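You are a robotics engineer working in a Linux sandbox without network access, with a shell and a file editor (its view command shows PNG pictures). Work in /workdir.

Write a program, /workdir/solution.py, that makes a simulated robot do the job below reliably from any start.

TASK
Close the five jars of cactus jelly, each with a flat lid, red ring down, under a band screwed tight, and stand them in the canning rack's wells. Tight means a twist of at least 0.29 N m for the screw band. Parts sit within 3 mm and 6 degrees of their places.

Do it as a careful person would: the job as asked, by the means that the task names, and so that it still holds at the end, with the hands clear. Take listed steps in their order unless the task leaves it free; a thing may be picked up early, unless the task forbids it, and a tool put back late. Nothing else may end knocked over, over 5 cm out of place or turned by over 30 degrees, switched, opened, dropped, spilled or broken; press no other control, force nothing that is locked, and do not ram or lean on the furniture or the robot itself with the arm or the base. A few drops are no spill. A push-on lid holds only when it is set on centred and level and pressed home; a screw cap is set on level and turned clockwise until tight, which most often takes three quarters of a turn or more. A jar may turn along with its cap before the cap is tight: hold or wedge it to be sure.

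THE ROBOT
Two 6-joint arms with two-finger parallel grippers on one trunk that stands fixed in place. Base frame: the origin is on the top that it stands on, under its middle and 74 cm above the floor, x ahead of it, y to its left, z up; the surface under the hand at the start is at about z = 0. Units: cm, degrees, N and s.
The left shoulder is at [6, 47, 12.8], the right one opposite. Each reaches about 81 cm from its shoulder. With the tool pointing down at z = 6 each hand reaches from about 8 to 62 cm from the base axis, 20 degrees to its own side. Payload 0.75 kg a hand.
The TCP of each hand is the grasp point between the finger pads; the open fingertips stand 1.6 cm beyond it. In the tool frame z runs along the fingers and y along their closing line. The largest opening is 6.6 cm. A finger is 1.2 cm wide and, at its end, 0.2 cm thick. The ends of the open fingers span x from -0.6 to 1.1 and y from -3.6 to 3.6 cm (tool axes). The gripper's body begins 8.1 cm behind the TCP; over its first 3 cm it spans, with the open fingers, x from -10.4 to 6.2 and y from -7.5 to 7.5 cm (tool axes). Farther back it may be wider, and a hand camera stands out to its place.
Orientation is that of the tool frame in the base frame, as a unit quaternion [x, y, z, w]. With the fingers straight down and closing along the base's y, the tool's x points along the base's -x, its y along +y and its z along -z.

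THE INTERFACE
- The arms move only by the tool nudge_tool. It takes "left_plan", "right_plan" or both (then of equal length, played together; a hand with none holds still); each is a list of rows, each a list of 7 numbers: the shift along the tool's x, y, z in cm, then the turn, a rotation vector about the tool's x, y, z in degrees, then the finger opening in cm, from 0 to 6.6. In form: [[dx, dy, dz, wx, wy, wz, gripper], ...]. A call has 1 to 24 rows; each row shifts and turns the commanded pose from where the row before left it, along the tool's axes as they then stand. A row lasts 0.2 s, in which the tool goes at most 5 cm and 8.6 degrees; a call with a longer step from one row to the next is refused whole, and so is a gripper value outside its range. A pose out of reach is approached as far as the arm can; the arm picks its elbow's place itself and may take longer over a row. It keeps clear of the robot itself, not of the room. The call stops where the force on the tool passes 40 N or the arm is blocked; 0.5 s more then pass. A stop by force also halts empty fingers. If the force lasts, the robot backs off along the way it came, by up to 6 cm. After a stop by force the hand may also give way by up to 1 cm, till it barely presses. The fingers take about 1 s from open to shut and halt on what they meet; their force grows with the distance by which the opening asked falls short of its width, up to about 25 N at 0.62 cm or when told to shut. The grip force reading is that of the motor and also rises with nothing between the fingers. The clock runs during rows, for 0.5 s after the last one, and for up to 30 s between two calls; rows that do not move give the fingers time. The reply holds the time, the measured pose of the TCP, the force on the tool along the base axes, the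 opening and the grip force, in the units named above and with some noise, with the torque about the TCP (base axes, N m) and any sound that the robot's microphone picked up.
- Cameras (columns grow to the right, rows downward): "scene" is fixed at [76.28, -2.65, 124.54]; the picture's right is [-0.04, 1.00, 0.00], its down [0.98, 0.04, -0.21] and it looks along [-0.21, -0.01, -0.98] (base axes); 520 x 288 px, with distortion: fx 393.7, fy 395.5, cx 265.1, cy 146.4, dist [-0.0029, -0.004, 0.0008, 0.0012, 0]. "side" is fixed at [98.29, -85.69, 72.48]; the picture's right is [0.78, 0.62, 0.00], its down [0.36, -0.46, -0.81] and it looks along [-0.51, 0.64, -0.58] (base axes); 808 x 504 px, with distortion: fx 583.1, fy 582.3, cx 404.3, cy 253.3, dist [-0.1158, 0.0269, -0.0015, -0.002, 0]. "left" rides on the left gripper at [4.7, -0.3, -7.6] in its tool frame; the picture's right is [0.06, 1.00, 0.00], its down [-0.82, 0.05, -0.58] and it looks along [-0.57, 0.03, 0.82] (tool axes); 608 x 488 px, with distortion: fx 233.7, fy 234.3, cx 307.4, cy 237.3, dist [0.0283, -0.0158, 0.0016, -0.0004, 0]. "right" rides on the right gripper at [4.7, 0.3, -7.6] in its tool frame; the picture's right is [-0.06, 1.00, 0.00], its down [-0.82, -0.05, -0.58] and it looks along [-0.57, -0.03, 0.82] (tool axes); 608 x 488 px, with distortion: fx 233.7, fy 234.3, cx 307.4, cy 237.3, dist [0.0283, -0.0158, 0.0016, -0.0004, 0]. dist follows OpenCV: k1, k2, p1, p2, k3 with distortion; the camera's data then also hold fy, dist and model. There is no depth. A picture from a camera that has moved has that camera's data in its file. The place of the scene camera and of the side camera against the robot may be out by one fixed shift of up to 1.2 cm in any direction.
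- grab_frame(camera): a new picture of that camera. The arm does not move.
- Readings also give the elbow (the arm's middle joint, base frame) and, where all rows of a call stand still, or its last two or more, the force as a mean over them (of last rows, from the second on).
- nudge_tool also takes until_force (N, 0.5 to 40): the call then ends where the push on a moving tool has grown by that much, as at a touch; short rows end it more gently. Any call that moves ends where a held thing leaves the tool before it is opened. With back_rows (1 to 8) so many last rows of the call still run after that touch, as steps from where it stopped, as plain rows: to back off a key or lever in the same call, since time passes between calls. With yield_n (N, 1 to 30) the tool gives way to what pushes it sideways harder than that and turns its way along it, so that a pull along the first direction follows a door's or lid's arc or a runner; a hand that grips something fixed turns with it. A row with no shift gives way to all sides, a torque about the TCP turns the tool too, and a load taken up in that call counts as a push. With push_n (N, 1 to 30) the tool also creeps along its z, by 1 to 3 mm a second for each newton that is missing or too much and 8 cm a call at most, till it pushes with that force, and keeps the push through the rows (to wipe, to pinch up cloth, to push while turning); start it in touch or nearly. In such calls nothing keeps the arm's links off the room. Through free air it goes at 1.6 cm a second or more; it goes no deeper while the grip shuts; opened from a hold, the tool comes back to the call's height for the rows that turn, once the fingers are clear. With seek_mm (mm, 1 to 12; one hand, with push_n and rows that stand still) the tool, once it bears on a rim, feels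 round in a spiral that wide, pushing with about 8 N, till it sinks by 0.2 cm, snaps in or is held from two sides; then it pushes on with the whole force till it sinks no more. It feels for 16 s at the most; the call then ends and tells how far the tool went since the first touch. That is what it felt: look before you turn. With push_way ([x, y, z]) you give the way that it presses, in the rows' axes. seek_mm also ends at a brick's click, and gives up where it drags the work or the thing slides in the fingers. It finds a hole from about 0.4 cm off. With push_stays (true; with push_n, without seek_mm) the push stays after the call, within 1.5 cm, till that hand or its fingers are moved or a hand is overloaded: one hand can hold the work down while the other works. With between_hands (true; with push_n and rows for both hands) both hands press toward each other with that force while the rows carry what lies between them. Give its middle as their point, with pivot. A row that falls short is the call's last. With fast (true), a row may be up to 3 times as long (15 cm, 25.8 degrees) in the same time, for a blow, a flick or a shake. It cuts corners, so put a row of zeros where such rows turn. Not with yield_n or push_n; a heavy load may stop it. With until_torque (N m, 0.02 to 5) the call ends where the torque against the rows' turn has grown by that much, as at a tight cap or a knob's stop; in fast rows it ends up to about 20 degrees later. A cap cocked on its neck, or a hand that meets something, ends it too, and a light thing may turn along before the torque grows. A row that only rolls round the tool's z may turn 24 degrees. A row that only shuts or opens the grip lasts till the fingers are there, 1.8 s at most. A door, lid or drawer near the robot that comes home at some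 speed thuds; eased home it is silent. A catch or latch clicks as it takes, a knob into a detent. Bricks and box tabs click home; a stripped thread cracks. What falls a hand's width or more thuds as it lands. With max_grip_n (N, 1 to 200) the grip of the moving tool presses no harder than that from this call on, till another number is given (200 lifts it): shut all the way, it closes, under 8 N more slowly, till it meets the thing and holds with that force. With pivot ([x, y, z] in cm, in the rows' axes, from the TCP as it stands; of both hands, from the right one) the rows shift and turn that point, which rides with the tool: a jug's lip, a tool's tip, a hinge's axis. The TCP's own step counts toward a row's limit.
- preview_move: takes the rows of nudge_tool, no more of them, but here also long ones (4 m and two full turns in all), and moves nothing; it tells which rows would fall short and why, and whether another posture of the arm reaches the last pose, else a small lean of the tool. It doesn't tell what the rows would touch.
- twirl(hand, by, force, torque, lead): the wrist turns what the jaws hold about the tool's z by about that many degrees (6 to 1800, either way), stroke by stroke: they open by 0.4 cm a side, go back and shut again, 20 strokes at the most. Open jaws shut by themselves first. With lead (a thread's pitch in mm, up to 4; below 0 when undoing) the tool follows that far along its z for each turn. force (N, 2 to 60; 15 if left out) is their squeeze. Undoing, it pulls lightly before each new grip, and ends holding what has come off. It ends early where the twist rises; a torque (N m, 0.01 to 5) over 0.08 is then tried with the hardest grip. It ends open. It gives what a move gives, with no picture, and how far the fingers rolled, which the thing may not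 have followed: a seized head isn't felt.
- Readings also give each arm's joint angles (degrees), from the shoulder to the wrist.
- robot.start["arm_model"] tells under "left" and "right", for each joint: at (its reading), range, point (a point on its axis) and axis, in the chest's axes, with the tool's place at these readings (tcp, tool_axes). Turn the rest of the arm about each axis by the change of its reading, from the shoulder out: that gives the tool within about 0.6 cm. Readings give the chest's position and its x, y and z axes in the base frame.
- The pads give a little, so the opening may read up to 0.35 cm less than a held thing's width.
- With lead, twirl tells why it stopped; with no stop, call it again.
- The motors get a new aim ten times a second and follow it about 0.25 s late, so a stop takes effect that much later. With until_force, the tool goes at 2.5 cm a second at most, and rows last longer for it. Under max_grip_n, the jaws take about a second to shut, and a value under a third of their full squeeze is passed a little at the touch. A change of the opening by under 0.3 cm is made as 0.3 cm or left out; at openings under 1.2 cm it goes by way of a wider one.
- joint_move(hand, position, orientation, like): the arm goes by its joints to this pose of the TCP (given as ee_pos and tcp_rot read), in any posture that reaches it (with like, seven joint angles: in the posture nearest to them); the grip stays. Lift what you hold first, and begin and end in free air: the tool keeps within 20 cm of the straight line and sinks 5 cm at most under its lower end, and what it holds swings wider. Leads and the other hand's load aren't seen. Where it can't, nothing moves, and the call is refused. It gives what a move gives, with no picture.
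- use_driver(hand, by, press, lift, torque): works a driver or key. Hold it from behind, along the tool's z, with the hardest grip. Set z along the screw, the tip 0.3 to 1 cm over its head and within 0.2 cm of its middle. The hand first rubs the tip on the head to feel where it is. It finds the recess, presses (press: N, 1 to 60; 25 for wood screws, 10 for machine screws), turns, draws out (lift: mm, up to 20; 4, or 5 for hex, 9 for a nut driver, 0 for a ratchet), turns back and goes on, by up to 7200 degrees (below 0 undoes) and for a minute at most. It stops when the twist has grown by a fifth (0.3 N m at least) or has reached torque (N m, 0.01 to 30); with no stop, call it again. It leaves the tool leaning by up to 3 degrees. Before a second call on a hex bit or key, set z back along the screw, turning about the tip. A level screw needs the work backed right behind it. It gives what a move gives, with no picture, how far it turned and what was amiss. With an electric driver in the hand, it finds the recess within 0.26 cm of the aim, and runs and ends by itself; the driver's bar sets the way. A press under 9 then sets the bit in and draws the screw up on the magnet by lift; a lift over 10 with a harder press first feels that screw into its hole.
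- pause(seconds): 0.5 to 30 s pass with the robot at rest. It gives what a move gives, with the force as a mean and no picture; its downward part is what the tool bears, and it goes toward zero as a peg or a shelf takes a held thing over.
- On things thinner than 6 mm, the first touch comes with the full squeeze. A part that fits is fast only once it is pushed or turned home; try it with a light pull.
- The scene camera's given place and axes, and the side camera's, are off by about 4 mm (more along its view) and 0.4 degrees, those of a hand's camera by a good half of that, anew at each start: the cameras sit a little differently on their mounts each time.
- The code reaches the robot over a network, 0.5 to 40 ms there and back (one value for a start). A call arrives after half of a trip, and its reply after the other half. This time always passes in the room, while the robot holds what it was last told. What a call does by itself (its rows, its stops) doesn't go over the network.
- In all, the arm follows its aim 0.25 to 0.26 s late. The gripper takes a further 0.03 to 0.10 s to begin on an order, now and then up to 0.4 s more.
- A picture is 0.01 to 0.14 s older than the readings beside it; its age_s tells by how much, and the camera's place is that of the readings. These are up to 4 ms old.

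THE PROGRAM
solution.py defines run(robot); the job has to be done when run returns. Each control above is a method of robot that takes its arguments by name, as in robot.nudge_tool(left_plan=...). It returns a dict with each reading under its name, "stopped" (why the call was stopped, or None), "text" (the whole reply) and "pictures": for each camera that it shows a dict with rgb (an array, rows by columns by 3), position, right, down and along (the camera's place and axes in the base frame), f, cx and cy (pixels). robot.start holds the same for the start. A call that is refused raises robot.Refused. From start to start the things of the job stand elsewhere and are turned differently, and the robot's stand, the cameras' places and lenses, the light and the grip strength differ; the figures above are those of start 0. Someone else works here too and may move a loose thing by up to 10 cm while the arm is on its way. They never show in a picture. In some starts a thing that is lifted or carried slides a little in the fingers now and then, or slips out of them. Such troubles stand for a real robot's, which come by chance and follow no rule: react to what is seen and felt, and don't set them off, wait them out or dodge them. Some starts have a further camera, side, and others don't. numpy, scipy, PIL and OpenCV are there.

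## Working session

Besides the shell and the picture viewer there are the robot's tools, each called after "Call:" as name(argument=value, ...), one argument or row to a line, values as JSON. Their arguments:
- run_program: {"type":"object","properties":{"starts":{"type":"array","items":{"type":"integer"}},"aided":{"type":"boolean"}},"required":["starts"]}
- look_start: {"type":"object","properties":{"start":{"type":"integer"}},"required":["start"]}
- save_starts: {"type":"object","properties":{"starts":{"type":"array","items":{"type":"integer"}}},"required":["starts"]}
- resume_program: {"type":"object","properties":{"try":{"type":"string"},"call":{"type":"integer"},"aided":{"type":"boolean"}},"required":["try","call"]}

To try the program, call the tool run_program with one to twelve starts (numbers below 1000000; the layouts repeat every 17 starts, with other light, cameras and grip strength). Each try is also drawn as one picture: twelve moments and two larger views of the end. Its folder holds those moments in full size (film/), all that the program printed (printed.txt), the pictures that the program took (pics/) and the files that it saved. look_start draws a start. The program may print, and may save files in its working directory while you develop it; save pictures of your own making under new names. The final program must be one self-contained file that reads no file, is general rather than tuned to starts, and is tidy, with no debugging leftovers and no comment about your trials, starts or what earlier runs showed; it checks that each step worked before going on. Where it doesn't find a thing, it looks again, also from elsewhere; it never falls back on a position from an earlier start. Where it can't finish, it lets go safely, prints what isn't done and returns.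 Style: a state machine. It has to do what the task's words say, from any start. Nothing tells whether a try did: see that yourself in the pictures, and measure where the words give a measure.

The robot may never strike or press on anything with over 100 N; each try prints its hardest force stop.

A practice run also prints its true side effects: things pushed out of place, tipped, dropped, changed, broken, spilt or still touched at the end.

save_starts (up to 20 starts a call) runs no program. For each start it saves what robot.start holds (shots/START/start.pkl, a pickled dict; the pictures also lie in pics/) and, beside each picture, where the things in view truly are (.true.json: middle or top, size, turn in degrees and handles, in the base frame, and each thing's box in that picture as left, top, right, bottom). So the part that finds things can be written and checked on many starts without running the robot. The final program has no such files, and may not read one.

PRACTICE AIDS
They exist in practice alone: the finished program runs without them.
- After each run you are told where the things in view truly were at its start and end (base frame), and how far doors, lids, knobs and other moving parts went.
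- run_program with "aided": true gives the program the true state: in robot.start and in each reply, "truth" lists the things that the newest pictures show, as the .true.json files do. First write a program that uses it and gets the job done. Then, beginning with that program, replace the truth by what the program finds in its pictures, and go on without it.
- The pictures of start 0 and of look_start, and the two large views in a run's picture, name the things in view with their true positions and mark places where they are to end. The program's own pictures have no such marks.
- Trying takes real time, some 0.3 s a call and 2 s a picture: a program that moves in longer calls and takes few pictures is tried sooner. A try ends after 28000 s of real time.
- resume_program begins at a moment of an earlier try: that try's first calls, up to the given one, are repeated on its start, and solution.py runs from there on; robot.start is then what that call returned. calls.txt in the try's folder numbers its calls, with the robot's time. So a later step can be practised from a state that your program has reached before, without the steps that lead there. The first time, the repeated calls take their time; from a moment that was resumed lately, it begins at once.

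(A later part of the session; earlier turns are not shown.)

```bash
cd /workdir && cat src/d_find.py src/e_room.py src/z_dev.py && cat lib.py dv.sh
```

```text
# ---------------------------------------------------------------- finding the parts

USUAL_TOP = {"lid": 2.58, "band": 2.65, "jar": 10.6}


def kind_by_colour(shot, centre, normal=UP):
    red, _, grey = colour_shares(shot, centre, normal, [0.6, 1.4, 2.1])
    _, gold_rim, grey_rim = colour_shares(shot, centre, normal, [3.0, 3.2, 3.4])
    if gold_rim > 0.35:
        return "band"
    if red > 0.15:
        return "jar"
    return "lid" if min(grey, grey_rim) > 0.5 else None


def parts_in(shot, kinds, height, rough=False):
    """The parts of these kinds that a picture shows with their tops near a height. Rough, while its tilt is unknown."""
    found = []
    for centre, score in zip(*round_things(shot, height, 36)):
        kind, distance = kind_by_colour(shot, centre), size(centre - shot.origin)
        if score > 0.45 and kind in kinds:
            part = locate(shot, kind, centre, UP, 1.0, 0.1 * distance if rough else 1.6, 8.0)
            if part.quality > 0.35 and part.shown > 0.4:
                found.append(part)
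    return found


def on_plane(shot, point, height):
    """Where the line of sight through a point meets a level plane."""
    way = point - shot.origin
    return shot.origin + way * (height - shot.origin[2]) / way[2]


def adjust(arm, shots, kinds):
    """Calibrates an arm by pictures of the parts as they lie."""
    places = {}
    for rough in (True, False):
        arm.model.sightings = []
        for shot in shots:
            arm.place(shot)
            for part in parts_in(shot, kinds, USUAL_TOP[kinds[0]], rough):
                at = on_plane(shot, part.centre, USUAL_TOP[part.kind])
                near = [key for key in places if key[0] == part.kind and apart(places[key], at) < 4.5]
                if part.shown > 0.6 and size(at - shot.origin) < (33 if rough else 38):
                    arm.note(shot, near[0] if near else (part.kind, at.tobytes()), USUAL_TOP[part.kind], part)
            if rough and arm.model.sightings:
                places = arm.model.calibrate()
    if len(arm.model.sightings) < 6:
        raise Trouble(f"the {arm.hand} camera sees too few parts to be calibrated")
    arm.model.calibrate()


# ---------------------------------------------------------------- the fixtures

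CARD_SIZE, CARD_LEAN = (30.4, 42.0), 28.0
MAT_SIZE, MAT_TOP = (32.8, 40.2), 1.0
BOARD_SIZE = (33.0, 27.6)
RACK_RADIUS, RACK_FLOOR = 12.3, 0.8
WELLS, WELL_CIRCLE, WELL_HEIGHT = 5, 8.33, 3.65


class Spot:
    """Where a fixture stands and how it is turned."""

    def __init__(self, x, y, yaw=0.0, quality=0.0):
        self.origin, self.yaw, self.axes, self.quality = np.array([x, y, 0.0]), yaw, turn(UP, yaw), quality

    def world(self, points):
        return np.asarray(points, float) @ self.axes.T + self.origin

    def local(self, points):
        return (np.asarray(points, float) - self.origin) @ self.axes

    def inside(self, point, extent):
        """How far a point lies inside the fixture's edge."""
        return float(np.min(np.array(extent) / 2 - np.abs(self.local(point)[:2])))


def frame_outline(length, width):
    """Points round a rectangle and the outward way at each."""
    run = np.linspace(-0.46, 0.46, 16)[:, None]
    sides = [(sign * a * depth / 2 + run * b * breadth, sign * a + 0 * run)
             for a, b, depth, breadth in ((EX, EY, length, width), (EY, EX, width, length)) for sign in (1, -1)]
    return np.vstack([side[0] for side in sides]), np.vstack([side[1] for side in sides])


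def outline(name):
    if name == "rack":
        return RACK_RADIUS * spokes(UP, 48) + RACK_FLOOR * UP, spokes(UP, 48)
    if name == "card":
        points, outward = frame_outline(*CARD_SIZE)
        lean, low = turn(EY, 90 - CARD_LEAN), points[:, 0] > -0.15 * CARD_SIZE[0]
        return (points[low] - CARD_SIZE[0] / 2 * EX) @ lean.T, outward[low] @ lean.T
    points, outward = frame_outline(*(MAT_SIZE if name == "mat" else BOARD_SIZE))
    return points + MAT_TOP * UP, outward


def fit_outline(shot, name, middle, spans):
    """Finds a pale fixture on the wooden top, by the step in colour round it; spans are x, y and turn."""
    points, outward = outline(name)
    r, g, b = np.moveaxis(cv2.GaussianBlur(shot.image, (0, 0), 0.8), 2, 0)
    warmth = np.where((r + g + b > 130) & (shot.clear > 0), (r - b + 2 * (r - g)) / (r + g + b + 30), np.nan)
    best, spans = np.array(middle, float), np.array(spans, float)
    for step in (1.2, 0.4, 0.15):
        steps = np.array([step, step, 2.5 * step])
        xs, ys, yaws = (at + gap * np.arange(-(span // gap), span // gap + 1) for at, span, gap in zip(best, spans, steps))
        places, found = np.array(list(itertools.product(xs, ys, [0.0])))[:, None], []
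        for yaw in yaws:
            inner, outer = (shot.pick(warmth, shot.project(places + (points + side * (0.3 + step / 2) * outward) @ turn(UP, yaw).T))
                            for side in (-1, 1))
            score = np.mean(np.tanh(np.nan_to_num(outer - inner) / 0.05), 1)
            found.append((score.max(), *places[score.argmax(), 0, :2], yaw))
        quality, *best = max(found)
        spans = np.minimum(spans, 1.5 * steps)
    return Spot(*best, quality)


def wells_of(rack):
    return [rack.world(WELL_CIRCLE * heading(72.0 * k) + WELL_HEIGHT * UP) for k in range(WELLS)]


def find_rack(shot, guess, span):
    """The rack's place by its plate, and its turn by its rings; of the five like turns, the nearest to the guess."""
    x, y = fit_outline(shot, "rack", (*guess.origin[:2], 0.0), (span, span, 0.0)).origin[:2]
    shifts = np.array(list(itertools.product(range(-6, 7, 2), repeat=2)))

    def rings_show(rack):
        drawn = [edge_pixels(shot, edge, well, UP, 40)[1:3] for well in wells_of(rack) for edge in EDGES["well"]]
        pixels, outward = np.concatenate(drawn, axis=1)
        strength = np.maximum(shot.edge_strength(pixels[:, None] + shifts, outward, GREY, 0, 1.4), 0)
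        return np.sum(shot.shows(pixels[:, None] + shifts) * strength / (strength + 4), 0).max()

    return max((Spot(x, y, guess.yaw + yaw) for yaw in np.arange(-36, 36, 1.5)), key=rings_show)


def wells_in(shot, rack, numbers=range(WELLS)):
    """The rings that a picture shows well, by their numbers."""
    seen = {k: locate(shot, "well", wells_of(rack)[k], UP, 0.8, 0.5, 1.0) for k in numbers}
    return {k: well for k, well in seen.items() if well.quality > 0.38 and well.shown > 0.5}


def rack_through(centres, weights, guess):
    """The rack whose wells lie nearest to these centres; a single well leaves its turn as guessed."""
    numbers = list(centres)
    given = np.array([centres[k][:2] for k in numbers])

    def misfit(x):
        gaps = (np.array(wells_of(Spot(*x)))[numbers, :2] - given) * np.array(weights)[:, None]
        return np.r_[gaps.ravel(), 0.02 * (x[2] - guess.yaw)]

    return Spot(*least_squares(misfit, [*guess.origin[:2], guess.yaw], loss="soft_l1", f_scale=0.06).x)


class Room:
    """The fixtures and the loose parts as they were last seen."""

    def __init__(self, scene):
        self.parts = []
        self.fit(scene)

    def fit(self, scene):
        self.card = fit_outline(scene, "card", (28, -5, 0), (14, 16, 24))
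        self.mat = fit_outline(scene, "mat", (52, 28, 0), (14, 14, 15))
        self.board = fit_outline(scene, "board", (52, -40, 0), (14, 14, 15))
        self.rack = fit_outline(scene, "rack", (50, -5, 0), (20, 20, 0))

    def floor(self, point):
        """The height of the surface under a point."""
        if max(self.mat.inside(point, MAT_SIZE), self.board.inside(point, BOARD_SIZE)) > 0:
            return MAT_TOP
        return RACK_FLOOR if apart(point, self.rack.origin) < RACK_RADIUS else 0.0

    def shift(self, by):
        self.card, self.mat, self.board, self.rack = (
            Spot(*(spot.origin + by)[:2], spot.yaw) for spot in (self.card, self.mat, self.board, self.rack))

    def card_distance(self, points):
        half = np.array([*CARD_SIZE, 1.0]) / 2
        return beyond(np.abs(self.card.local(points) @ turn(EY, 90 - CARD_LEAN) + half * [1, 0, 1]) - half).min()

    def distance(self, points, spare=()):
        """The least distance of these points from the card, the rack and the parts, but for the spared ones."""
        gaps = [self.card_distance(points)]
        gaps += [part.distance(points).min() for part in self.parts if part not in spare]
        if self.rack not in spare:
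            gaps.append(Part("rack", at_height(self.rack.origin, BULK["rack"][1])).distance(points).min())
        return float(min(gaps))

    def hide_card(self, shot):
        """Its drawings of bands and jars are not to be taken for parts."""
        points = self.card.world(box((-CARD_SIZE[0], 0), np.array([-0.5, 0.5]) * CARD_SIZE[1], (0, 0)) @ turn(EY, 90 - CARD_LEAN).T)
        ahead = points[unit(points - shot.origin) @ shot.axes[2] > 0.45]
        if len(ahead) > 2:
            shot.hide(ahead, 2)

    def of_kind(self, *kinds):
        return [part for part in self.parts if part.kind in kinds]

    def at(self, part):
        """What is now known to be in a part's place."""
        return next((known for known in self.of_kind(part.kind) if apart(known.centre, part.centre) < 3.5), part)

    def forget(self, *parts):
        self.parts = [part for part in self.parts if part not in parts]

    def learn(self, part):
        """Takes note of a part, in place of whatever was known to be there."""
        self.forget(*[known for known in self.parts if apart(known.centre + known.foot, part.centre + part.foot) < 2 * 3.5])
        self.parts.append(part)
        return part
import pickle, time, glob as _glob  # DEV
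np.set_printoptions(precision=2, suppress=True, linewidth=200)  # DEV
RESUME, STOP, T0, LINK, SHOTS = None, None, time.time(), [None], []  # DEV
NAMES = {"lid": "flat lid", "band": "screw band", "jar": "jelly jar", "closed jar": "screw band"}  # DEV
def log(*a):  # DEV
    with open("log.txt", "a") as f: _print(LINK[0].count if LINK[0] else 0, *a, file=f)  # DEV
import builtins; _print = builtins.print  # DEV
def print(*a):  # DEV
    log(*a)  # DEV
    if not str(a[0]).startswith("  !"): _print(LINK[0].count if LINK[0] else 0, *a)  # DEV
def keep(arm, shot):  # DEV
    SHOTS.append((arm.link.count, arm.hand, shot.origin, shot.axes, shot.tool, shot.q, arm.width, shot.focal, shot.middle, shot.dist, arm.held and (arm.held.kind, arm.held.centre, arm.held.normal)))  # DEV
    pickle.dump(SHOTS, open("shots.pkl", "wb"))  # DEV
def nearest_true(link, name, at):  # DEV
    return min([t for t in link.truth or [] if t["name"] == name], key=lambda t: size(np.array(t["centre"]) - at), default=None)  # DEV
def tell(job, tag, part, fresh=False):  # DEV
    text = ""  # DEV
    if fresh and job.link.truth: job.scene()  # DEV
    mid = part.centre - part.normal * {"lid": 0.18, "band": 0.83, "jar": 4.8, "closed jar": 0.83}[part.kind]  # DEV
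    t = nearest_true(job.link, NAMES[part.kind], mid)  # DEV
    if t: text = "| true %s d %s tilt %s" % (t["centre"], mid - t["centre"], t["tilt"])  # DEV
    log(tag, part.kind, part.centre, "lean %.1f q %.2f %.2f" % (part.lean, part.quality, part.shown), text)  # DEV
def angles(stroke):  # DEV
    link = stroke.arm.link  # DEV
    if not link.truth or not WATCH: return ""  # DEV
    link.call("grab_frame", camera="side" if "side" in WATCH else "scene")  # DEV
    j, b = nearest_true(link, "jelly jar", stroke.centre), nearest_true(link, "screw band", stroke.centre)  # DEV
    return "jar %s %s band %s %s" % (j["centre"], j["yaw"], b["centre"], b["yaw"])  # DEV
WATCH = ""  # DEV
def checkpoint(job, state):  # DEV
    LINK[0] = job.link  # DEV
    name = getattr(state, "func", state).__name__  # DEV
    log("==", name, "t %.0f real %.0f" % (job.link.reading["t"], time.time() - T0))  # DEV
    robot, reading = job.link.robot, job.link.reading  # DEV
    plays = [a.__dict__.pop("play", None) for a in (job.left, job.right)]  # DEV
    job.link.robot, job.link.reading = None, {k: v for k, v in reading.items() if k != "pictures"}  # DEV
    known = [a.known for a in (job.left, job.right)]  # DEV
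    job.left.known = job.right.known = (None, None)  # DEV
    pickle.dump((job, state), open("state_%d.pkl" % job.link.count, "wb"))  # DEV
    job.link.robot, job.link.reading = robot, reading  # DEV
    for a, play in zip((job.left, job.right), plays): a.__dict__.update({"play": play} if play else {})  # DEV
    if STOP and STOP(job, name): raise SystemExit  # DEV
def dev_run(robot):  # DEV
    if not RESUME: return run(robot)  # DEV
    job, state = pickle.load(open(sorted(_glob.glob("/workdir/runs/%s*/state_%d.pkl" % RESUME))[0], "rb"))  # DEV
    job.link.robot, job.link.truth = robot, robot.start.get("truth")  # DEV
    if EDIT: state = EDIT(job) or state  # DEV
    job.run(state)  # DEV
EDIT, HALT = None, False  # DEV
def trace(job, arm, kind):  # DEV
    inner = arm.play  # DEV
    def play(rows, **options):  # DEV
        inner(rows, **options)  # DEV
        F, (p, r) = arm.read("contact_force"), arm.pose  # DEV
        job.link.call("grab_frame", camera=arm.hand)  # DEV
        t = nearest_true(job.link, NAMES[kind], p)  # DEV
        log("   ~ corner", p + r @ CORNER, "F", F, "w", arm.width, arm.read("finger_force"), "rows", len(rows), t and (t["centre"], t["tilt"]))  # DEV
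    arm.play = play  # DEV
import glob
for _f in sorted(glob.glob('/workdir/src/*.py')): exec(compile(open(_f).read(),_f,'exec'))
#!/bin/bash
# dv.sh [resume-run call] [STOP] [extra code] : writes the development stub
cat > /workdir/solution.py <<EOT
import sys; sys.path.insert(0,'/workdir')
import lib
from lib import *
lib.RESUME=$([ -n "$1" ] && [ "$1" != - ] && echo "('$1',$2)" || echo None)
lib.STOP=${3:-None}
$4
def run(robot):
    try: lib.dev_run(robot)
    except SystemExit: pass
EOT
```

```bash
cd /workdir && sed -n 1,400p src/f_job.py
```

```text
# ---------------------------------------------------------------- the job

JAR_HEIGHT, CLOSED_HEIGHT = BULK["jar"][1], BULK["closed jar"][1]
JAR_WEIGHT = 4.0
KINDS = ("jar", "lid", "band")  # in the order in which they are put together
TIGHT = 0.29  # N m
MOST_TROUBLES, MOST_SETBACKS = 40, 8  # in all, and without any progress between them
NECK_GRIP = 1.4  # below the mouth
BODY_GRIP, BODY_CHORD = 6.4, 0.78  # above the foot, and short of the axis
HANGING_LEAN, ENTRY_LEAN = 17.0, 10.0  # a closed jar's lean in the fingers, and as it enters its ring
BODY_PITCHES, YAWS = (46.0, 55.0), (0, 10, -10, 20, -20, 30, -30)
PRESS_POINT, PRESS_OPENING = np.array([0.2, 0.0, TIP_Z]), 6.25
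# Views for calibration: ahead, aside, distance, pitch, roll and yaw.
VIEWS = [(-6, -6, 28, 0, 0, 0), (-4, 6, 26, 0, 60, 0), (0, 0, 24, 5, 130, 0), (0, -3, 24, 10, 60, 0), (8, 0, 26, 30, 0, 0),
         (0, -3, 24, 15, -60, 0), (-2, 2, 24, 5, -130, 0), (-3, -2, 22, 22, -55, 35), (-2, -3, 22, 28, 0, -30)]


class Grip:
    """Where a point of the tool goes, counted from the top of a part, and how the tool is turned.

    Its stops are the places that it passes there: how far ahead, and how far up."""

    def __init__(self, point, offset, r, stops=((0.0, 0.0), (-3.0, 3.0))):
        self.point, self.offset, self.r = point, offset, r
        self.ahead = unit(cross(r[:, 1], UP))
        self.stops = [offset + ahead * self.ahead + up * UP for ahead, up in stops]


def lid_grips(yaw, normal, height):
    """A lid is wider than the hand opens, so the fingers' corners take it just short of its middle."""
    for off, pitch in itertools.product((0, 20, -20, 40, -40), (20, 28, 36, 43, 12, 5) if height > 1 else (5, 12)):
        depth, tilt = min(0.42, height - np.sin(pitch * RADIAN)), swing(UP, normal)
        yield Grip(CORNER, tilt @ (-(0.68 - 0.006 * (pitch - 20)) * heading(yaw + off) - depth * UP), tilt @ attitude(yaw + off, pitch))


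def band_grips(yaw, normal):
    """A band is pinched by its wall."""
    for off, pitch, side in itertools.product((0, 25, -25, 50, -50), (15, 3, 27), (1, -1)):
        r = swing(UP, normal) @ attitude(yaw + off, pitch)
        yield Grip(PAD, -side * 3.25 * r[:, 1] - (0.55 - 0.5 * np.sin(pitch * RADIAN)) * normal, r)


def neck_grips(yaw, pitch):
    return [Grip(PAD, -NECK_GRIP * UP, attitude(yaw + off, pitch)) for off in YAWS]


def body_grips(yaw, pitch, in_rack=False):
    """A closed jar is wider than the hand opens, too. It is tipped as it is taken, so it is set down more flatly."""
    stops = ((-2.0, 0.0), (0.0, 0.0), (1.2, 3.0)) if in_rack else ((-2.0, 0.0), (2.4, 1.0))
    return [Grip(CORNER, (BODY_GRIP - CLOSED_HEIGHT) * UP - BODY_CHORD * heading(yaw + off),
                 attitude(yaw + off, pitch + in_rack * (HANGING_LEAN - ENTRY_LEAN)), stops) for off in YAWS]


def crowding(gap):
    """The cost of having no more room than this."""
    return np.exp(-1.5 * np.maximum(gap, -5.0))


def levelled(r, held):
    """The tool's axes, turned so that what it holds is level."""
    return swing(r @ held.normal, UP) @ r


def seen_well(part, quality=0.4):
    return part.quality > quality and part.shown > 0.3


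class Work(Part):
    """The jar that is being closed: the kind of part that is uppermost on it, and how far its band has been turned."""

    def __init__(self, centre, closed=False):
        super().__init__("jar", centre)
        self.top, self.strokes, self.tight = "band" if closed else "jar", int(closed), closed


class Job:
    """The states of the job. Each does one step, checks it, and gives the state that comes next."""

    def __init__(self, robot):
        self.link, self.room = Link(robot), Room(Shot(robot.start["pictures"]["scene"]))
        self.arms = self.left, self.right = [Arm(self.link, hand, self.room) for hand in ("left", "right")]
        self.busy = self.left  # the arm that worked last
        self.station = None  # the spot of the mat where the jars are closed
        self.work = None
        self.stowed = {}  # the closed jars, by their wells
        self.free_twists = []  # what it takes to turn a band that is still loose
        self.troubles = self.setbacks = 0

    def run(self, state):
        while state:
            checkpoint(self, state)  # DEV
            try:
                state = state()
            except Trouble as trouble:
                state = self.recover(trouble)

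    @property
    def change(self):
        """A step that has failed is tried again from another side."""
        return (0, 0, 12, -12, 22, -22)[self.setbacks % 6]

    # ------------------------------------------------------------ looking

    def make_way_for(self, arm):
        """One arm works at a time; the other waits on its own side."""
        (self.left if arm is self.right else self.right).park()
        self.busy = arm
        return arm

    def scene(self):
        return Shot(self.link.call("grab_frame", camera="scene")["pictures"]["scene"])

    def domain(self, arm):
        """The fixture that an arm takes its parts from, and their kinds."""
        return (self.room.mat, ("lid", "band")) if arm is self.left else (self.room.board, ("jar",))

    def loose(self, kind):
        return [part for part in self.room.of_kind(kind) if part is not self.work]

    def missing(self, kind):
        """How many parts of a kind must be lying loose without being known."""
        used = self.work is not None and KINDS.index(kind) <= KINDS.index(self.work.top)
        held = sum(arm.held.kind in (kind, "closed jar") for arm in self.arms if arm.held)
        return WELLS - len(self.stowed) - used - held - len(self.loose(kind))

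    def notice(self, shot, kinds):
        """Takes note of the loose parts that a picture shows near by. One too many is one that has been moved."""
        self.room.hide_card(shot)
        taken = [jar for jar in (self.work, *self.stowed.values()) if jar]
        found = [part for part in parts_in(shot, kinds, USUAL_TOP[kinds[0]] - 0.5) if part.shown > 0.55
                 and size(part.centre - shot.origin) < 40 and all(apart(part.centre, jar.centre) > 6 for jar in taken)]
        new = [part for part in found if all(apart(part.centre, known.centre) > 3.5 for known in self.loose(part.kind))]
        for part in found:
            self.room.learn(part)
        for part in new:
            tell(self, "new", part)  # DEV
            unseen = [known for known in self.loose(part.kind) if known not in found and apart(known.centre, part.centre) < 12]
            if unseen and self.missing(part.kind) < 0:
                self.room.forget(min(unseen, key=lambda known: apart(known.centre, part.centre)))

    def search(self, arm):
        """Looks over an arm's side of the top, from place after place, till all its parts are known."""
        fixture, kinds = self.domain(arm)
        for ahead, aside in ((0, 0), (8, -9), (8, 9), (-10, 9), (-10, -9), (0, -22), (0, 22)):
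            if max(map(self.missing, kinds)) > 0:
                place = fixture.world([ahead, aside, USUAL_TOP[kinds[0]]])
                self.notice(self.make_way_for(arm).view(place, 22, 15, yaw=self.change), kinds)

    def calibrate(self, arm):
        """Learns the errors of an arm's readings. Gives the rack and the parts as that arm sees them."""
        room, (fixture, kinds) = self.room, self.domain(arm)
        axes = turn(UP, arm.facing(fixture.origin))
        middle = at_height(arm.shoulder, USUAL_TOP[kinds[0]]) + min(apart(arm.shoulder, fixture.origin), 45) * axes[:, 0]
        shots = [arm.view(middle + axes @ [ahead, aside, 0], *pose, study_fingers=True) for ahead, aside, *pose in VIEWS]
        for shot in shots:
            room.hide_card(shot)
        adjust(arm, shots, kinds)
        rack = room.rack
        for distance, pitch in ((24, 25), (20, 46)):
            shot = arm.view(at_height(rack.origin, WELL_HEIGHT), distance, pitch)
            rack = find_rack(shot, rack, 4.0)
            for k, well in wells_in(shot, rack).items():
                arm.note(shot, ("well", k), WELL_HEIGHT, well)
        places = arm.model.calibrate()
        wells = {key[1]: at for key, at in places.items() if key[0] == "well"}
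        if len(wells) < 3:
            raise Trouble("the rack's wells are not seen")
        log("calibrated", arm.hand, len(arm.model.sightings), arm.model.error, arm.model.fitness, len(wells), rack.yaw)  # DEV
        arm.park()
        return rack_through(wells, np.ones(len(wells)), rack), [Part(key[0], at) for key, at in places.items() if key[0] in kinds]

    def join_frames(self, seen):
        """Each arm tells how far off the rack is, though not quite which way; together they tell where it is."""
        def misfit(x):
            return [apart(x, arm.shoulder) - apart(rack.origin, arm.shoulder) for arm, (rack, _) in seen.items()]

        origin = at_height(least_squares(misfit, self.room.rack.origin[:2]).x, 0.0)
        log("scene shift", origin - self.room.rack.origin, origin)  # DEV
        self.room.shift(origin - self.room.rack.origin)
        for arm, (rack, parts) in seen.items():
            error = arm.facing(origin) - arm.facing(rack.origin)
            arm.model.error[0] += error * arm.model.axes[0, 2]
            for part in parts:
                self.room.learn(part.moved(arm.shoulder - turn(UP, error) @ arm.shoulder, turn(UP, error)))
            self.room.rack = Spot(*origin[:2], rack.yaw + error)
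            log("  ", arm.hand, "%.2f %.2f" % (error, self.room.rack.yaw))  # DEV

    def examine(self, shot, part, reach=2.5):
        """Finds a part again in a picture from close by. Where it is gone, notes what is seen instead."""
        found = locate(shot, part.kind, part.centre, part.normal, reach, 0.6 * reach, 8.0)
        self.room.forget(part)
        tell(self, "examine", found)  # DEV
        if seen_well(found) and abs(found.centre[2] - part.centre[2]) < 1.8:
            if reach < 2 or kind_by_colour(shot, found.centre, found.normal) in (part.kind, None):
                return self.room.learn(found)
        self.notice(shot, ("jar",) if part.kind == "jar" else ("lid", "band"))
        raise Trouble(f"the {part.kind} is not where it was")

    def measure_hold(self, arm, shot):
        """Finds how a part sits in the fingers, where it may have slid or swivelled, and masks it in the picture."""
        (p, r), fits = shot.tool, []
        for reach, swivel in ((1.2, 0), (2.2, 0), (1.5, 14), (1.5, -14), (1.5, 28), (1.5, -28)):
            guess = arm.held.moved(PAD - turn(EY, swivel) @ PAD, turn(EY, swivel)).moved(p, r)
            found = locate(shot, guess.kind, guess.centre, guess.normal, reach, 0.66 * reach, 10.0)
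            log("hold", found.kind, "q %.2f %.2f" % (found.quality, found.shown), "moved", found.centre - guess.centre, "%.1f" % angle_between(found.normal, guess.normal), "w", arm.width, arm.read("finger_force"), "ahead/up", ((found.centre - shot.tool[0] - shot.tool[1] @ CORNER) @ np.array([cross(shot.tool[1][:, 1], UP), UP]).T))  # DEV
            fits.append(found)
            if seen_well(found):
                break
        found = max(fits, key=lambda fit: fit.quality * (fit.shown > 0.3))
        if not seen_well(found, 0.33):
            return False
        tell(self, "hold", found)  # DEV
        arm.held = found.moved(-r.T @ p, r.T)
        shot.hide(found.outline(), 4)
        return True

    def check_hold(self, arm):
        shot = arm.look()
        if not (arm.gripping and self.measure_hold(arm, shot)):
            raise Trouble(f"the {arm.held.kind} does not sit in the fingers as it should")
        return shot

    def top_of_work(self, arm):
        """The part that is uppermost on the jar in work, which may have been moved."""
        jar, others = self.work, [*self.stowed.values(), *self.loose("jar")]
        for distance, pitch in ((15, 20), (26, 15)):
            shot = arm.view(jar.centre, distance, pitch, yaw=self.change)
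            self.room.hide_card(shot)
            tops = [top for top in parts_in(shot, KINDS, jar.centre[2] + 0.4) if abs(top.centre[2] - jar.centre[2]) < 2.5
                    and apart(top.centre, jar.centre) < 12 and all(apart(top.centre, other.centre) > 5 for other in others)]
            if tops:
                top = min(tops, key=lambda top: apart(top.centre, jar.centre))
                log("work shows", top.kind, "off %.2f rise %.2f lean %.1f" % (apart(top.centre, jar.centre), top.centre[2] - jar.centre[2], top.lean))  # DEV
                tell(self, "top", top)  # DEV
                return top, shot
        if self.setbacks > 2:
            self.room.forget(self.work)
            self.work = None
        raise Trouble("the jar in work is not seen")

    # ------------------------------------------------------------ planning

    def room_for(self, arm, part, grip, spare=()):
        """How much room an arm has in a grip, and on the last bit of the way to it."""
        return min(arm.room_at(arm.posture(grip.point, part.centre + stop, grip.r), (part, *spare)) for stop in grip.stops)

    def best_grip(self, arm, parts, grips, spare=(), enough=0.75 * BERTH):
        """The first of these parts and its grips that has enough room, or else the one with the most."""
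        tried = []
        for part in parts:
            for grip in grips(part):
                tried.append((self.room_for(arm, part, grip, spare), part, grip))
                if tried[-1][0] > enough:
                    return part, grip
        gap, part, grip = max(tried, key=lambda option: option[0], default=(-1, None, None))
        log("  ! little room", arm.hand, "%.2f" % gap)  # DEV
        if gap < 0:
            raise Trouble(f"the {arm.hand} hand has no room to take the next part" if tried else "a part is missing")
        return part, grip

    def jar_in(self, well):
        return Part("closed jar", at_height(wells_of(self.room.rack)[well], RACK_FLOOR + CLOSED_HEIGHT))

    def waiting_jars(self):
        """The open jars in the order in which they are taken: those that crowd the rack go first."""
        return sorted(self.loose("jar"), key=lambda jar: apart(jar.centre, self.room.rack.origin))

    def gaps_round(self, jar):
        """By arm and pitch, the room in each grip on a closed jar: to the card, each well's jar and each waiting jar."""
        others, tables = [*map(self.jar_in, range(WELLS)), *self.waiting_jars()], {}
        for arm, pitch in itertools.product((self.left, self.right), BODY_PITCHES):
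            table = [np.full(1 + len(others), -np.inf)]
            for grip in body_grips(arm.facing(jar.centre), pitch, apart(jar.centre, self.room.rack.origin) < RACK_RADIUS):
                postures = [arm.posture(grip.point, jar.centre + stop, grip.r) for stop in grip.stops]
                if all(q is not None for q in postures):
                    points = np.vstack([arm.bulk(q) for q in postures])
                    gaps = [self.room.card_distance(points), *(other.distance(points).min() + 0.4 for other in others)]
                    table.append(np.minimum(gaps, 0.12 * (min(q[2] for q in postures) - 22)))
            tables[arm, pitch] = np.array(table)
        return tables

    def best_order(self, spot, at_wells):
        """The least crowded way to fill the free wells from a spot: its cost, and the first well, arm and pitch."""
        at_spot, options = self.gaps_round(Part("closed jar", spot + CLOSED_HEIGHT * UP)), []
        waiting = 1 + WELLS + np.arange(len(self.waiting_jars()))[0 if self.work else 1:]

        @cache
        def cheapest(well, filled):
            standing = [0, *(1 + k for k in (*self.stowed, *filled)), *waiting[len(filled):]]
            costs = {way: sum(crowding(tables[way][:, standing].min(1).max()) for tables in (at_spot, at_wells[well])) for way in at_spot}
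            way = min(costs, key=costs.get)
            return costs[way], well, *way

        for order in itertools.permutations(set(range(WELLS)) - set(self.stowed)):
            steps = [cheapest(well, frozenset(order[:n])) for n, well in enumerate(order)]
            options.append((sum(step[0] for step in steps), *steps[0][1:]))
        return min(options, key=lambda option: option[0])

    def gaps_in_rack(self):
        return {well: self.gaps_round(self.jar_in(well)) for well in range(WELLS) if well not in self.stowed}

    def room_to_deliver(self, arm, spot, pitch):
        jar = Part("jar", spot + JAR_HEIGHT * UP)
        return max(self.room_for(arm, jar, grip, self.room.parts) for grip in neck_grips(arm.facing(spot), pitch)[:5])

    def station_cost(self, spot, at_wells):
        if self.left.posture(PAD, spot + 17 * UP, attitude(self.left.facing(spot))) is None:
            return np.inf
        lids = sorted(apart(lid.centre, spot) for lid in self.loose("lid")) + [np.inf] * 2
        gaps = [2 * (lids[0] - 6.5), lids[1] - 10.5, max(self.room_to_deliver(self.right, spot, pitch) for pitch in (40, 50))]
        return self.best_order(spot, at_wells)[0] + crowding(np.array(gaps)).sum() + 0.1 * len(self.bands_near(spot))

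    def bands_near(self, spot):
        return [band for band in self.loose("band") if apart(band.centre, spot) < 8.5]

    def free_spot(self):
        """The spot of the mat with the most room round it."""
        spots = self.room.mat.world(box(*np.outer(np.array(MAT_SIZE) / 2 - 4.6, [-1, 1]), (MAT_TOP, MAT_TOP)))
        others = [self.station, self.station + 2 * EY, *(part.centre for part in self.room.parts)]
        return max(spots, key=lambda spot: min(11.0, *(apart(spot, at) for at in others))
                   - 0.03 * abs(apart(spot, self.left.shoulder) - 42))

    def carrying_attitude(self, arm, place):
        """The tool's axes for setting down what it holds, from the side that has room; level, if it can be held so."""
        r = arm.pose[1] if arm.held.kind == "closed jar" else levelled(arm.pose[1], arm.held)
        yaw = arm.facing(place) - bearing(cross(r[:, 1], UP))
        top = place + BULK[arm.held.kind][1] * UP
        held, arm.held = arm.held, None
        gaps = {off: arm.room_at(arm.posture(held.centre, top, turn(UP, yaw + off) @ r), [self.work]) for off in (*YAWS, 40, -40)}
        arm.held = held
        return turn(UP, yaw + max(gaps, key=lambda off: min(gaps[off], BERTH))) @ r

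    # ------------------------------------------------------------ getting ready

    def survey(self):
        for arm in (self.right, self.left):
            arm.park()
        self.room.fit(self.scene())
        self.join_frames({arm: self.calibrate(arm) for arm in self.arms})
        for arm in self.arms:
            self.search(arm)
        return self.choose_station

    def choose_station(self):
        """The jars are closed near the corner of the mat that both hands reach; the mat keeps them from turning."""
        corner = np.array([3.8, 3.8, 0.0]) - np.array([*MAT_SIZE, 0.0]) / 2
        spots = [self.room.mat.world(corner + [x, y, MAT_TOP]) for x in (0, 1.5, 3.5, 6) for y in (0, 2)]
        self.station = min(spots, key=partial(self.station_cost, at_wells=self.gaps_in_rack()))
        log("station", self.station, len(self.room.parts))  # DEV
        return self.next_step

    def next_step(self):
        """Goes on with the jar in work, or else makes room for the next one and fetches it."""
        if self.work:
            return self.inspect_station
        if len(self.stowed) == WELLS or not self.loose("jar"):
            return self.finish
        if self.left.held and self.left.held.kind == "band":
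            return self.put_aside
        for band in self.bands_near(self.station):
            if not self.left.held:
                return partial(self.take_band, band, self.put_aside)
        crowded = any(apart(lid.centre, self.station) < 14 for lid in self.loose("lid"))
        return self.take_lid if crowded and not self.left.held else self.take_jar

    def set_down(self, arm, spot):
        """Stands what an arm holds on a spot and draws the hand away. Gives the part as it then stands."""
        def top(r):
            return spot - UP * ((np.vstack([arm.held.outline(), FINGER]) - arm.held.centre) @ r[2]).min()

        kind, r = arm.held.kind, self.carrying_attitude(arm, spot)
        arm.travel(arm.held.centre, top(r) + 3 * UP, r)
        if self.measure_hold(arm, arm.look()) and kind != "closed jar":
            r = levelled(r, arm.held)
        arm.put(arm.held.centre, top(r) + 0.6 * UP, r, step=0.8, exact=0.2)
        arm.put(arm.held.centre, top(r) + (0.1 - 0.09 * arm.load) * UP, step=0.25, learn=False)
        if arm.load:
            arm.load = 0.0
            arm.shift(0.1 * UP, learn=False)
        arm.let_go(2.2 if kind == "band" else OPEN)
        if kind != "band":
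            arm.shift(2.5 * cross(UP, r[:, 1]), step=0.6, learn=False)
        arm.shift(-4 * r[:, 2])
        return Part(kind, spot + BULK[kind][1] * UP)

    def put_aside(self):
        self.room.learn(self.set_down(self.make_way_for(self.left), self.free_spot()))
        return self.next_step

    # ------------------------------------------------------------ the open jar

    def take_jar(self):
        arm = self.make_way_for(self.right)
        rooms = {pitch: min(self.room_to_deliver(arm, self.station, pitch), BERTH) for pitch in (40, 45, 35, 50, 55, 60)}
        pitches = sorted(rooms, key=lambda pitch: -rooms[pitch])[:3]

        def grips(jar):
            return [grip for pitch in pitches for grip in neck_grips(arm.facing(jar.centre) + self.change, pitch)]
```

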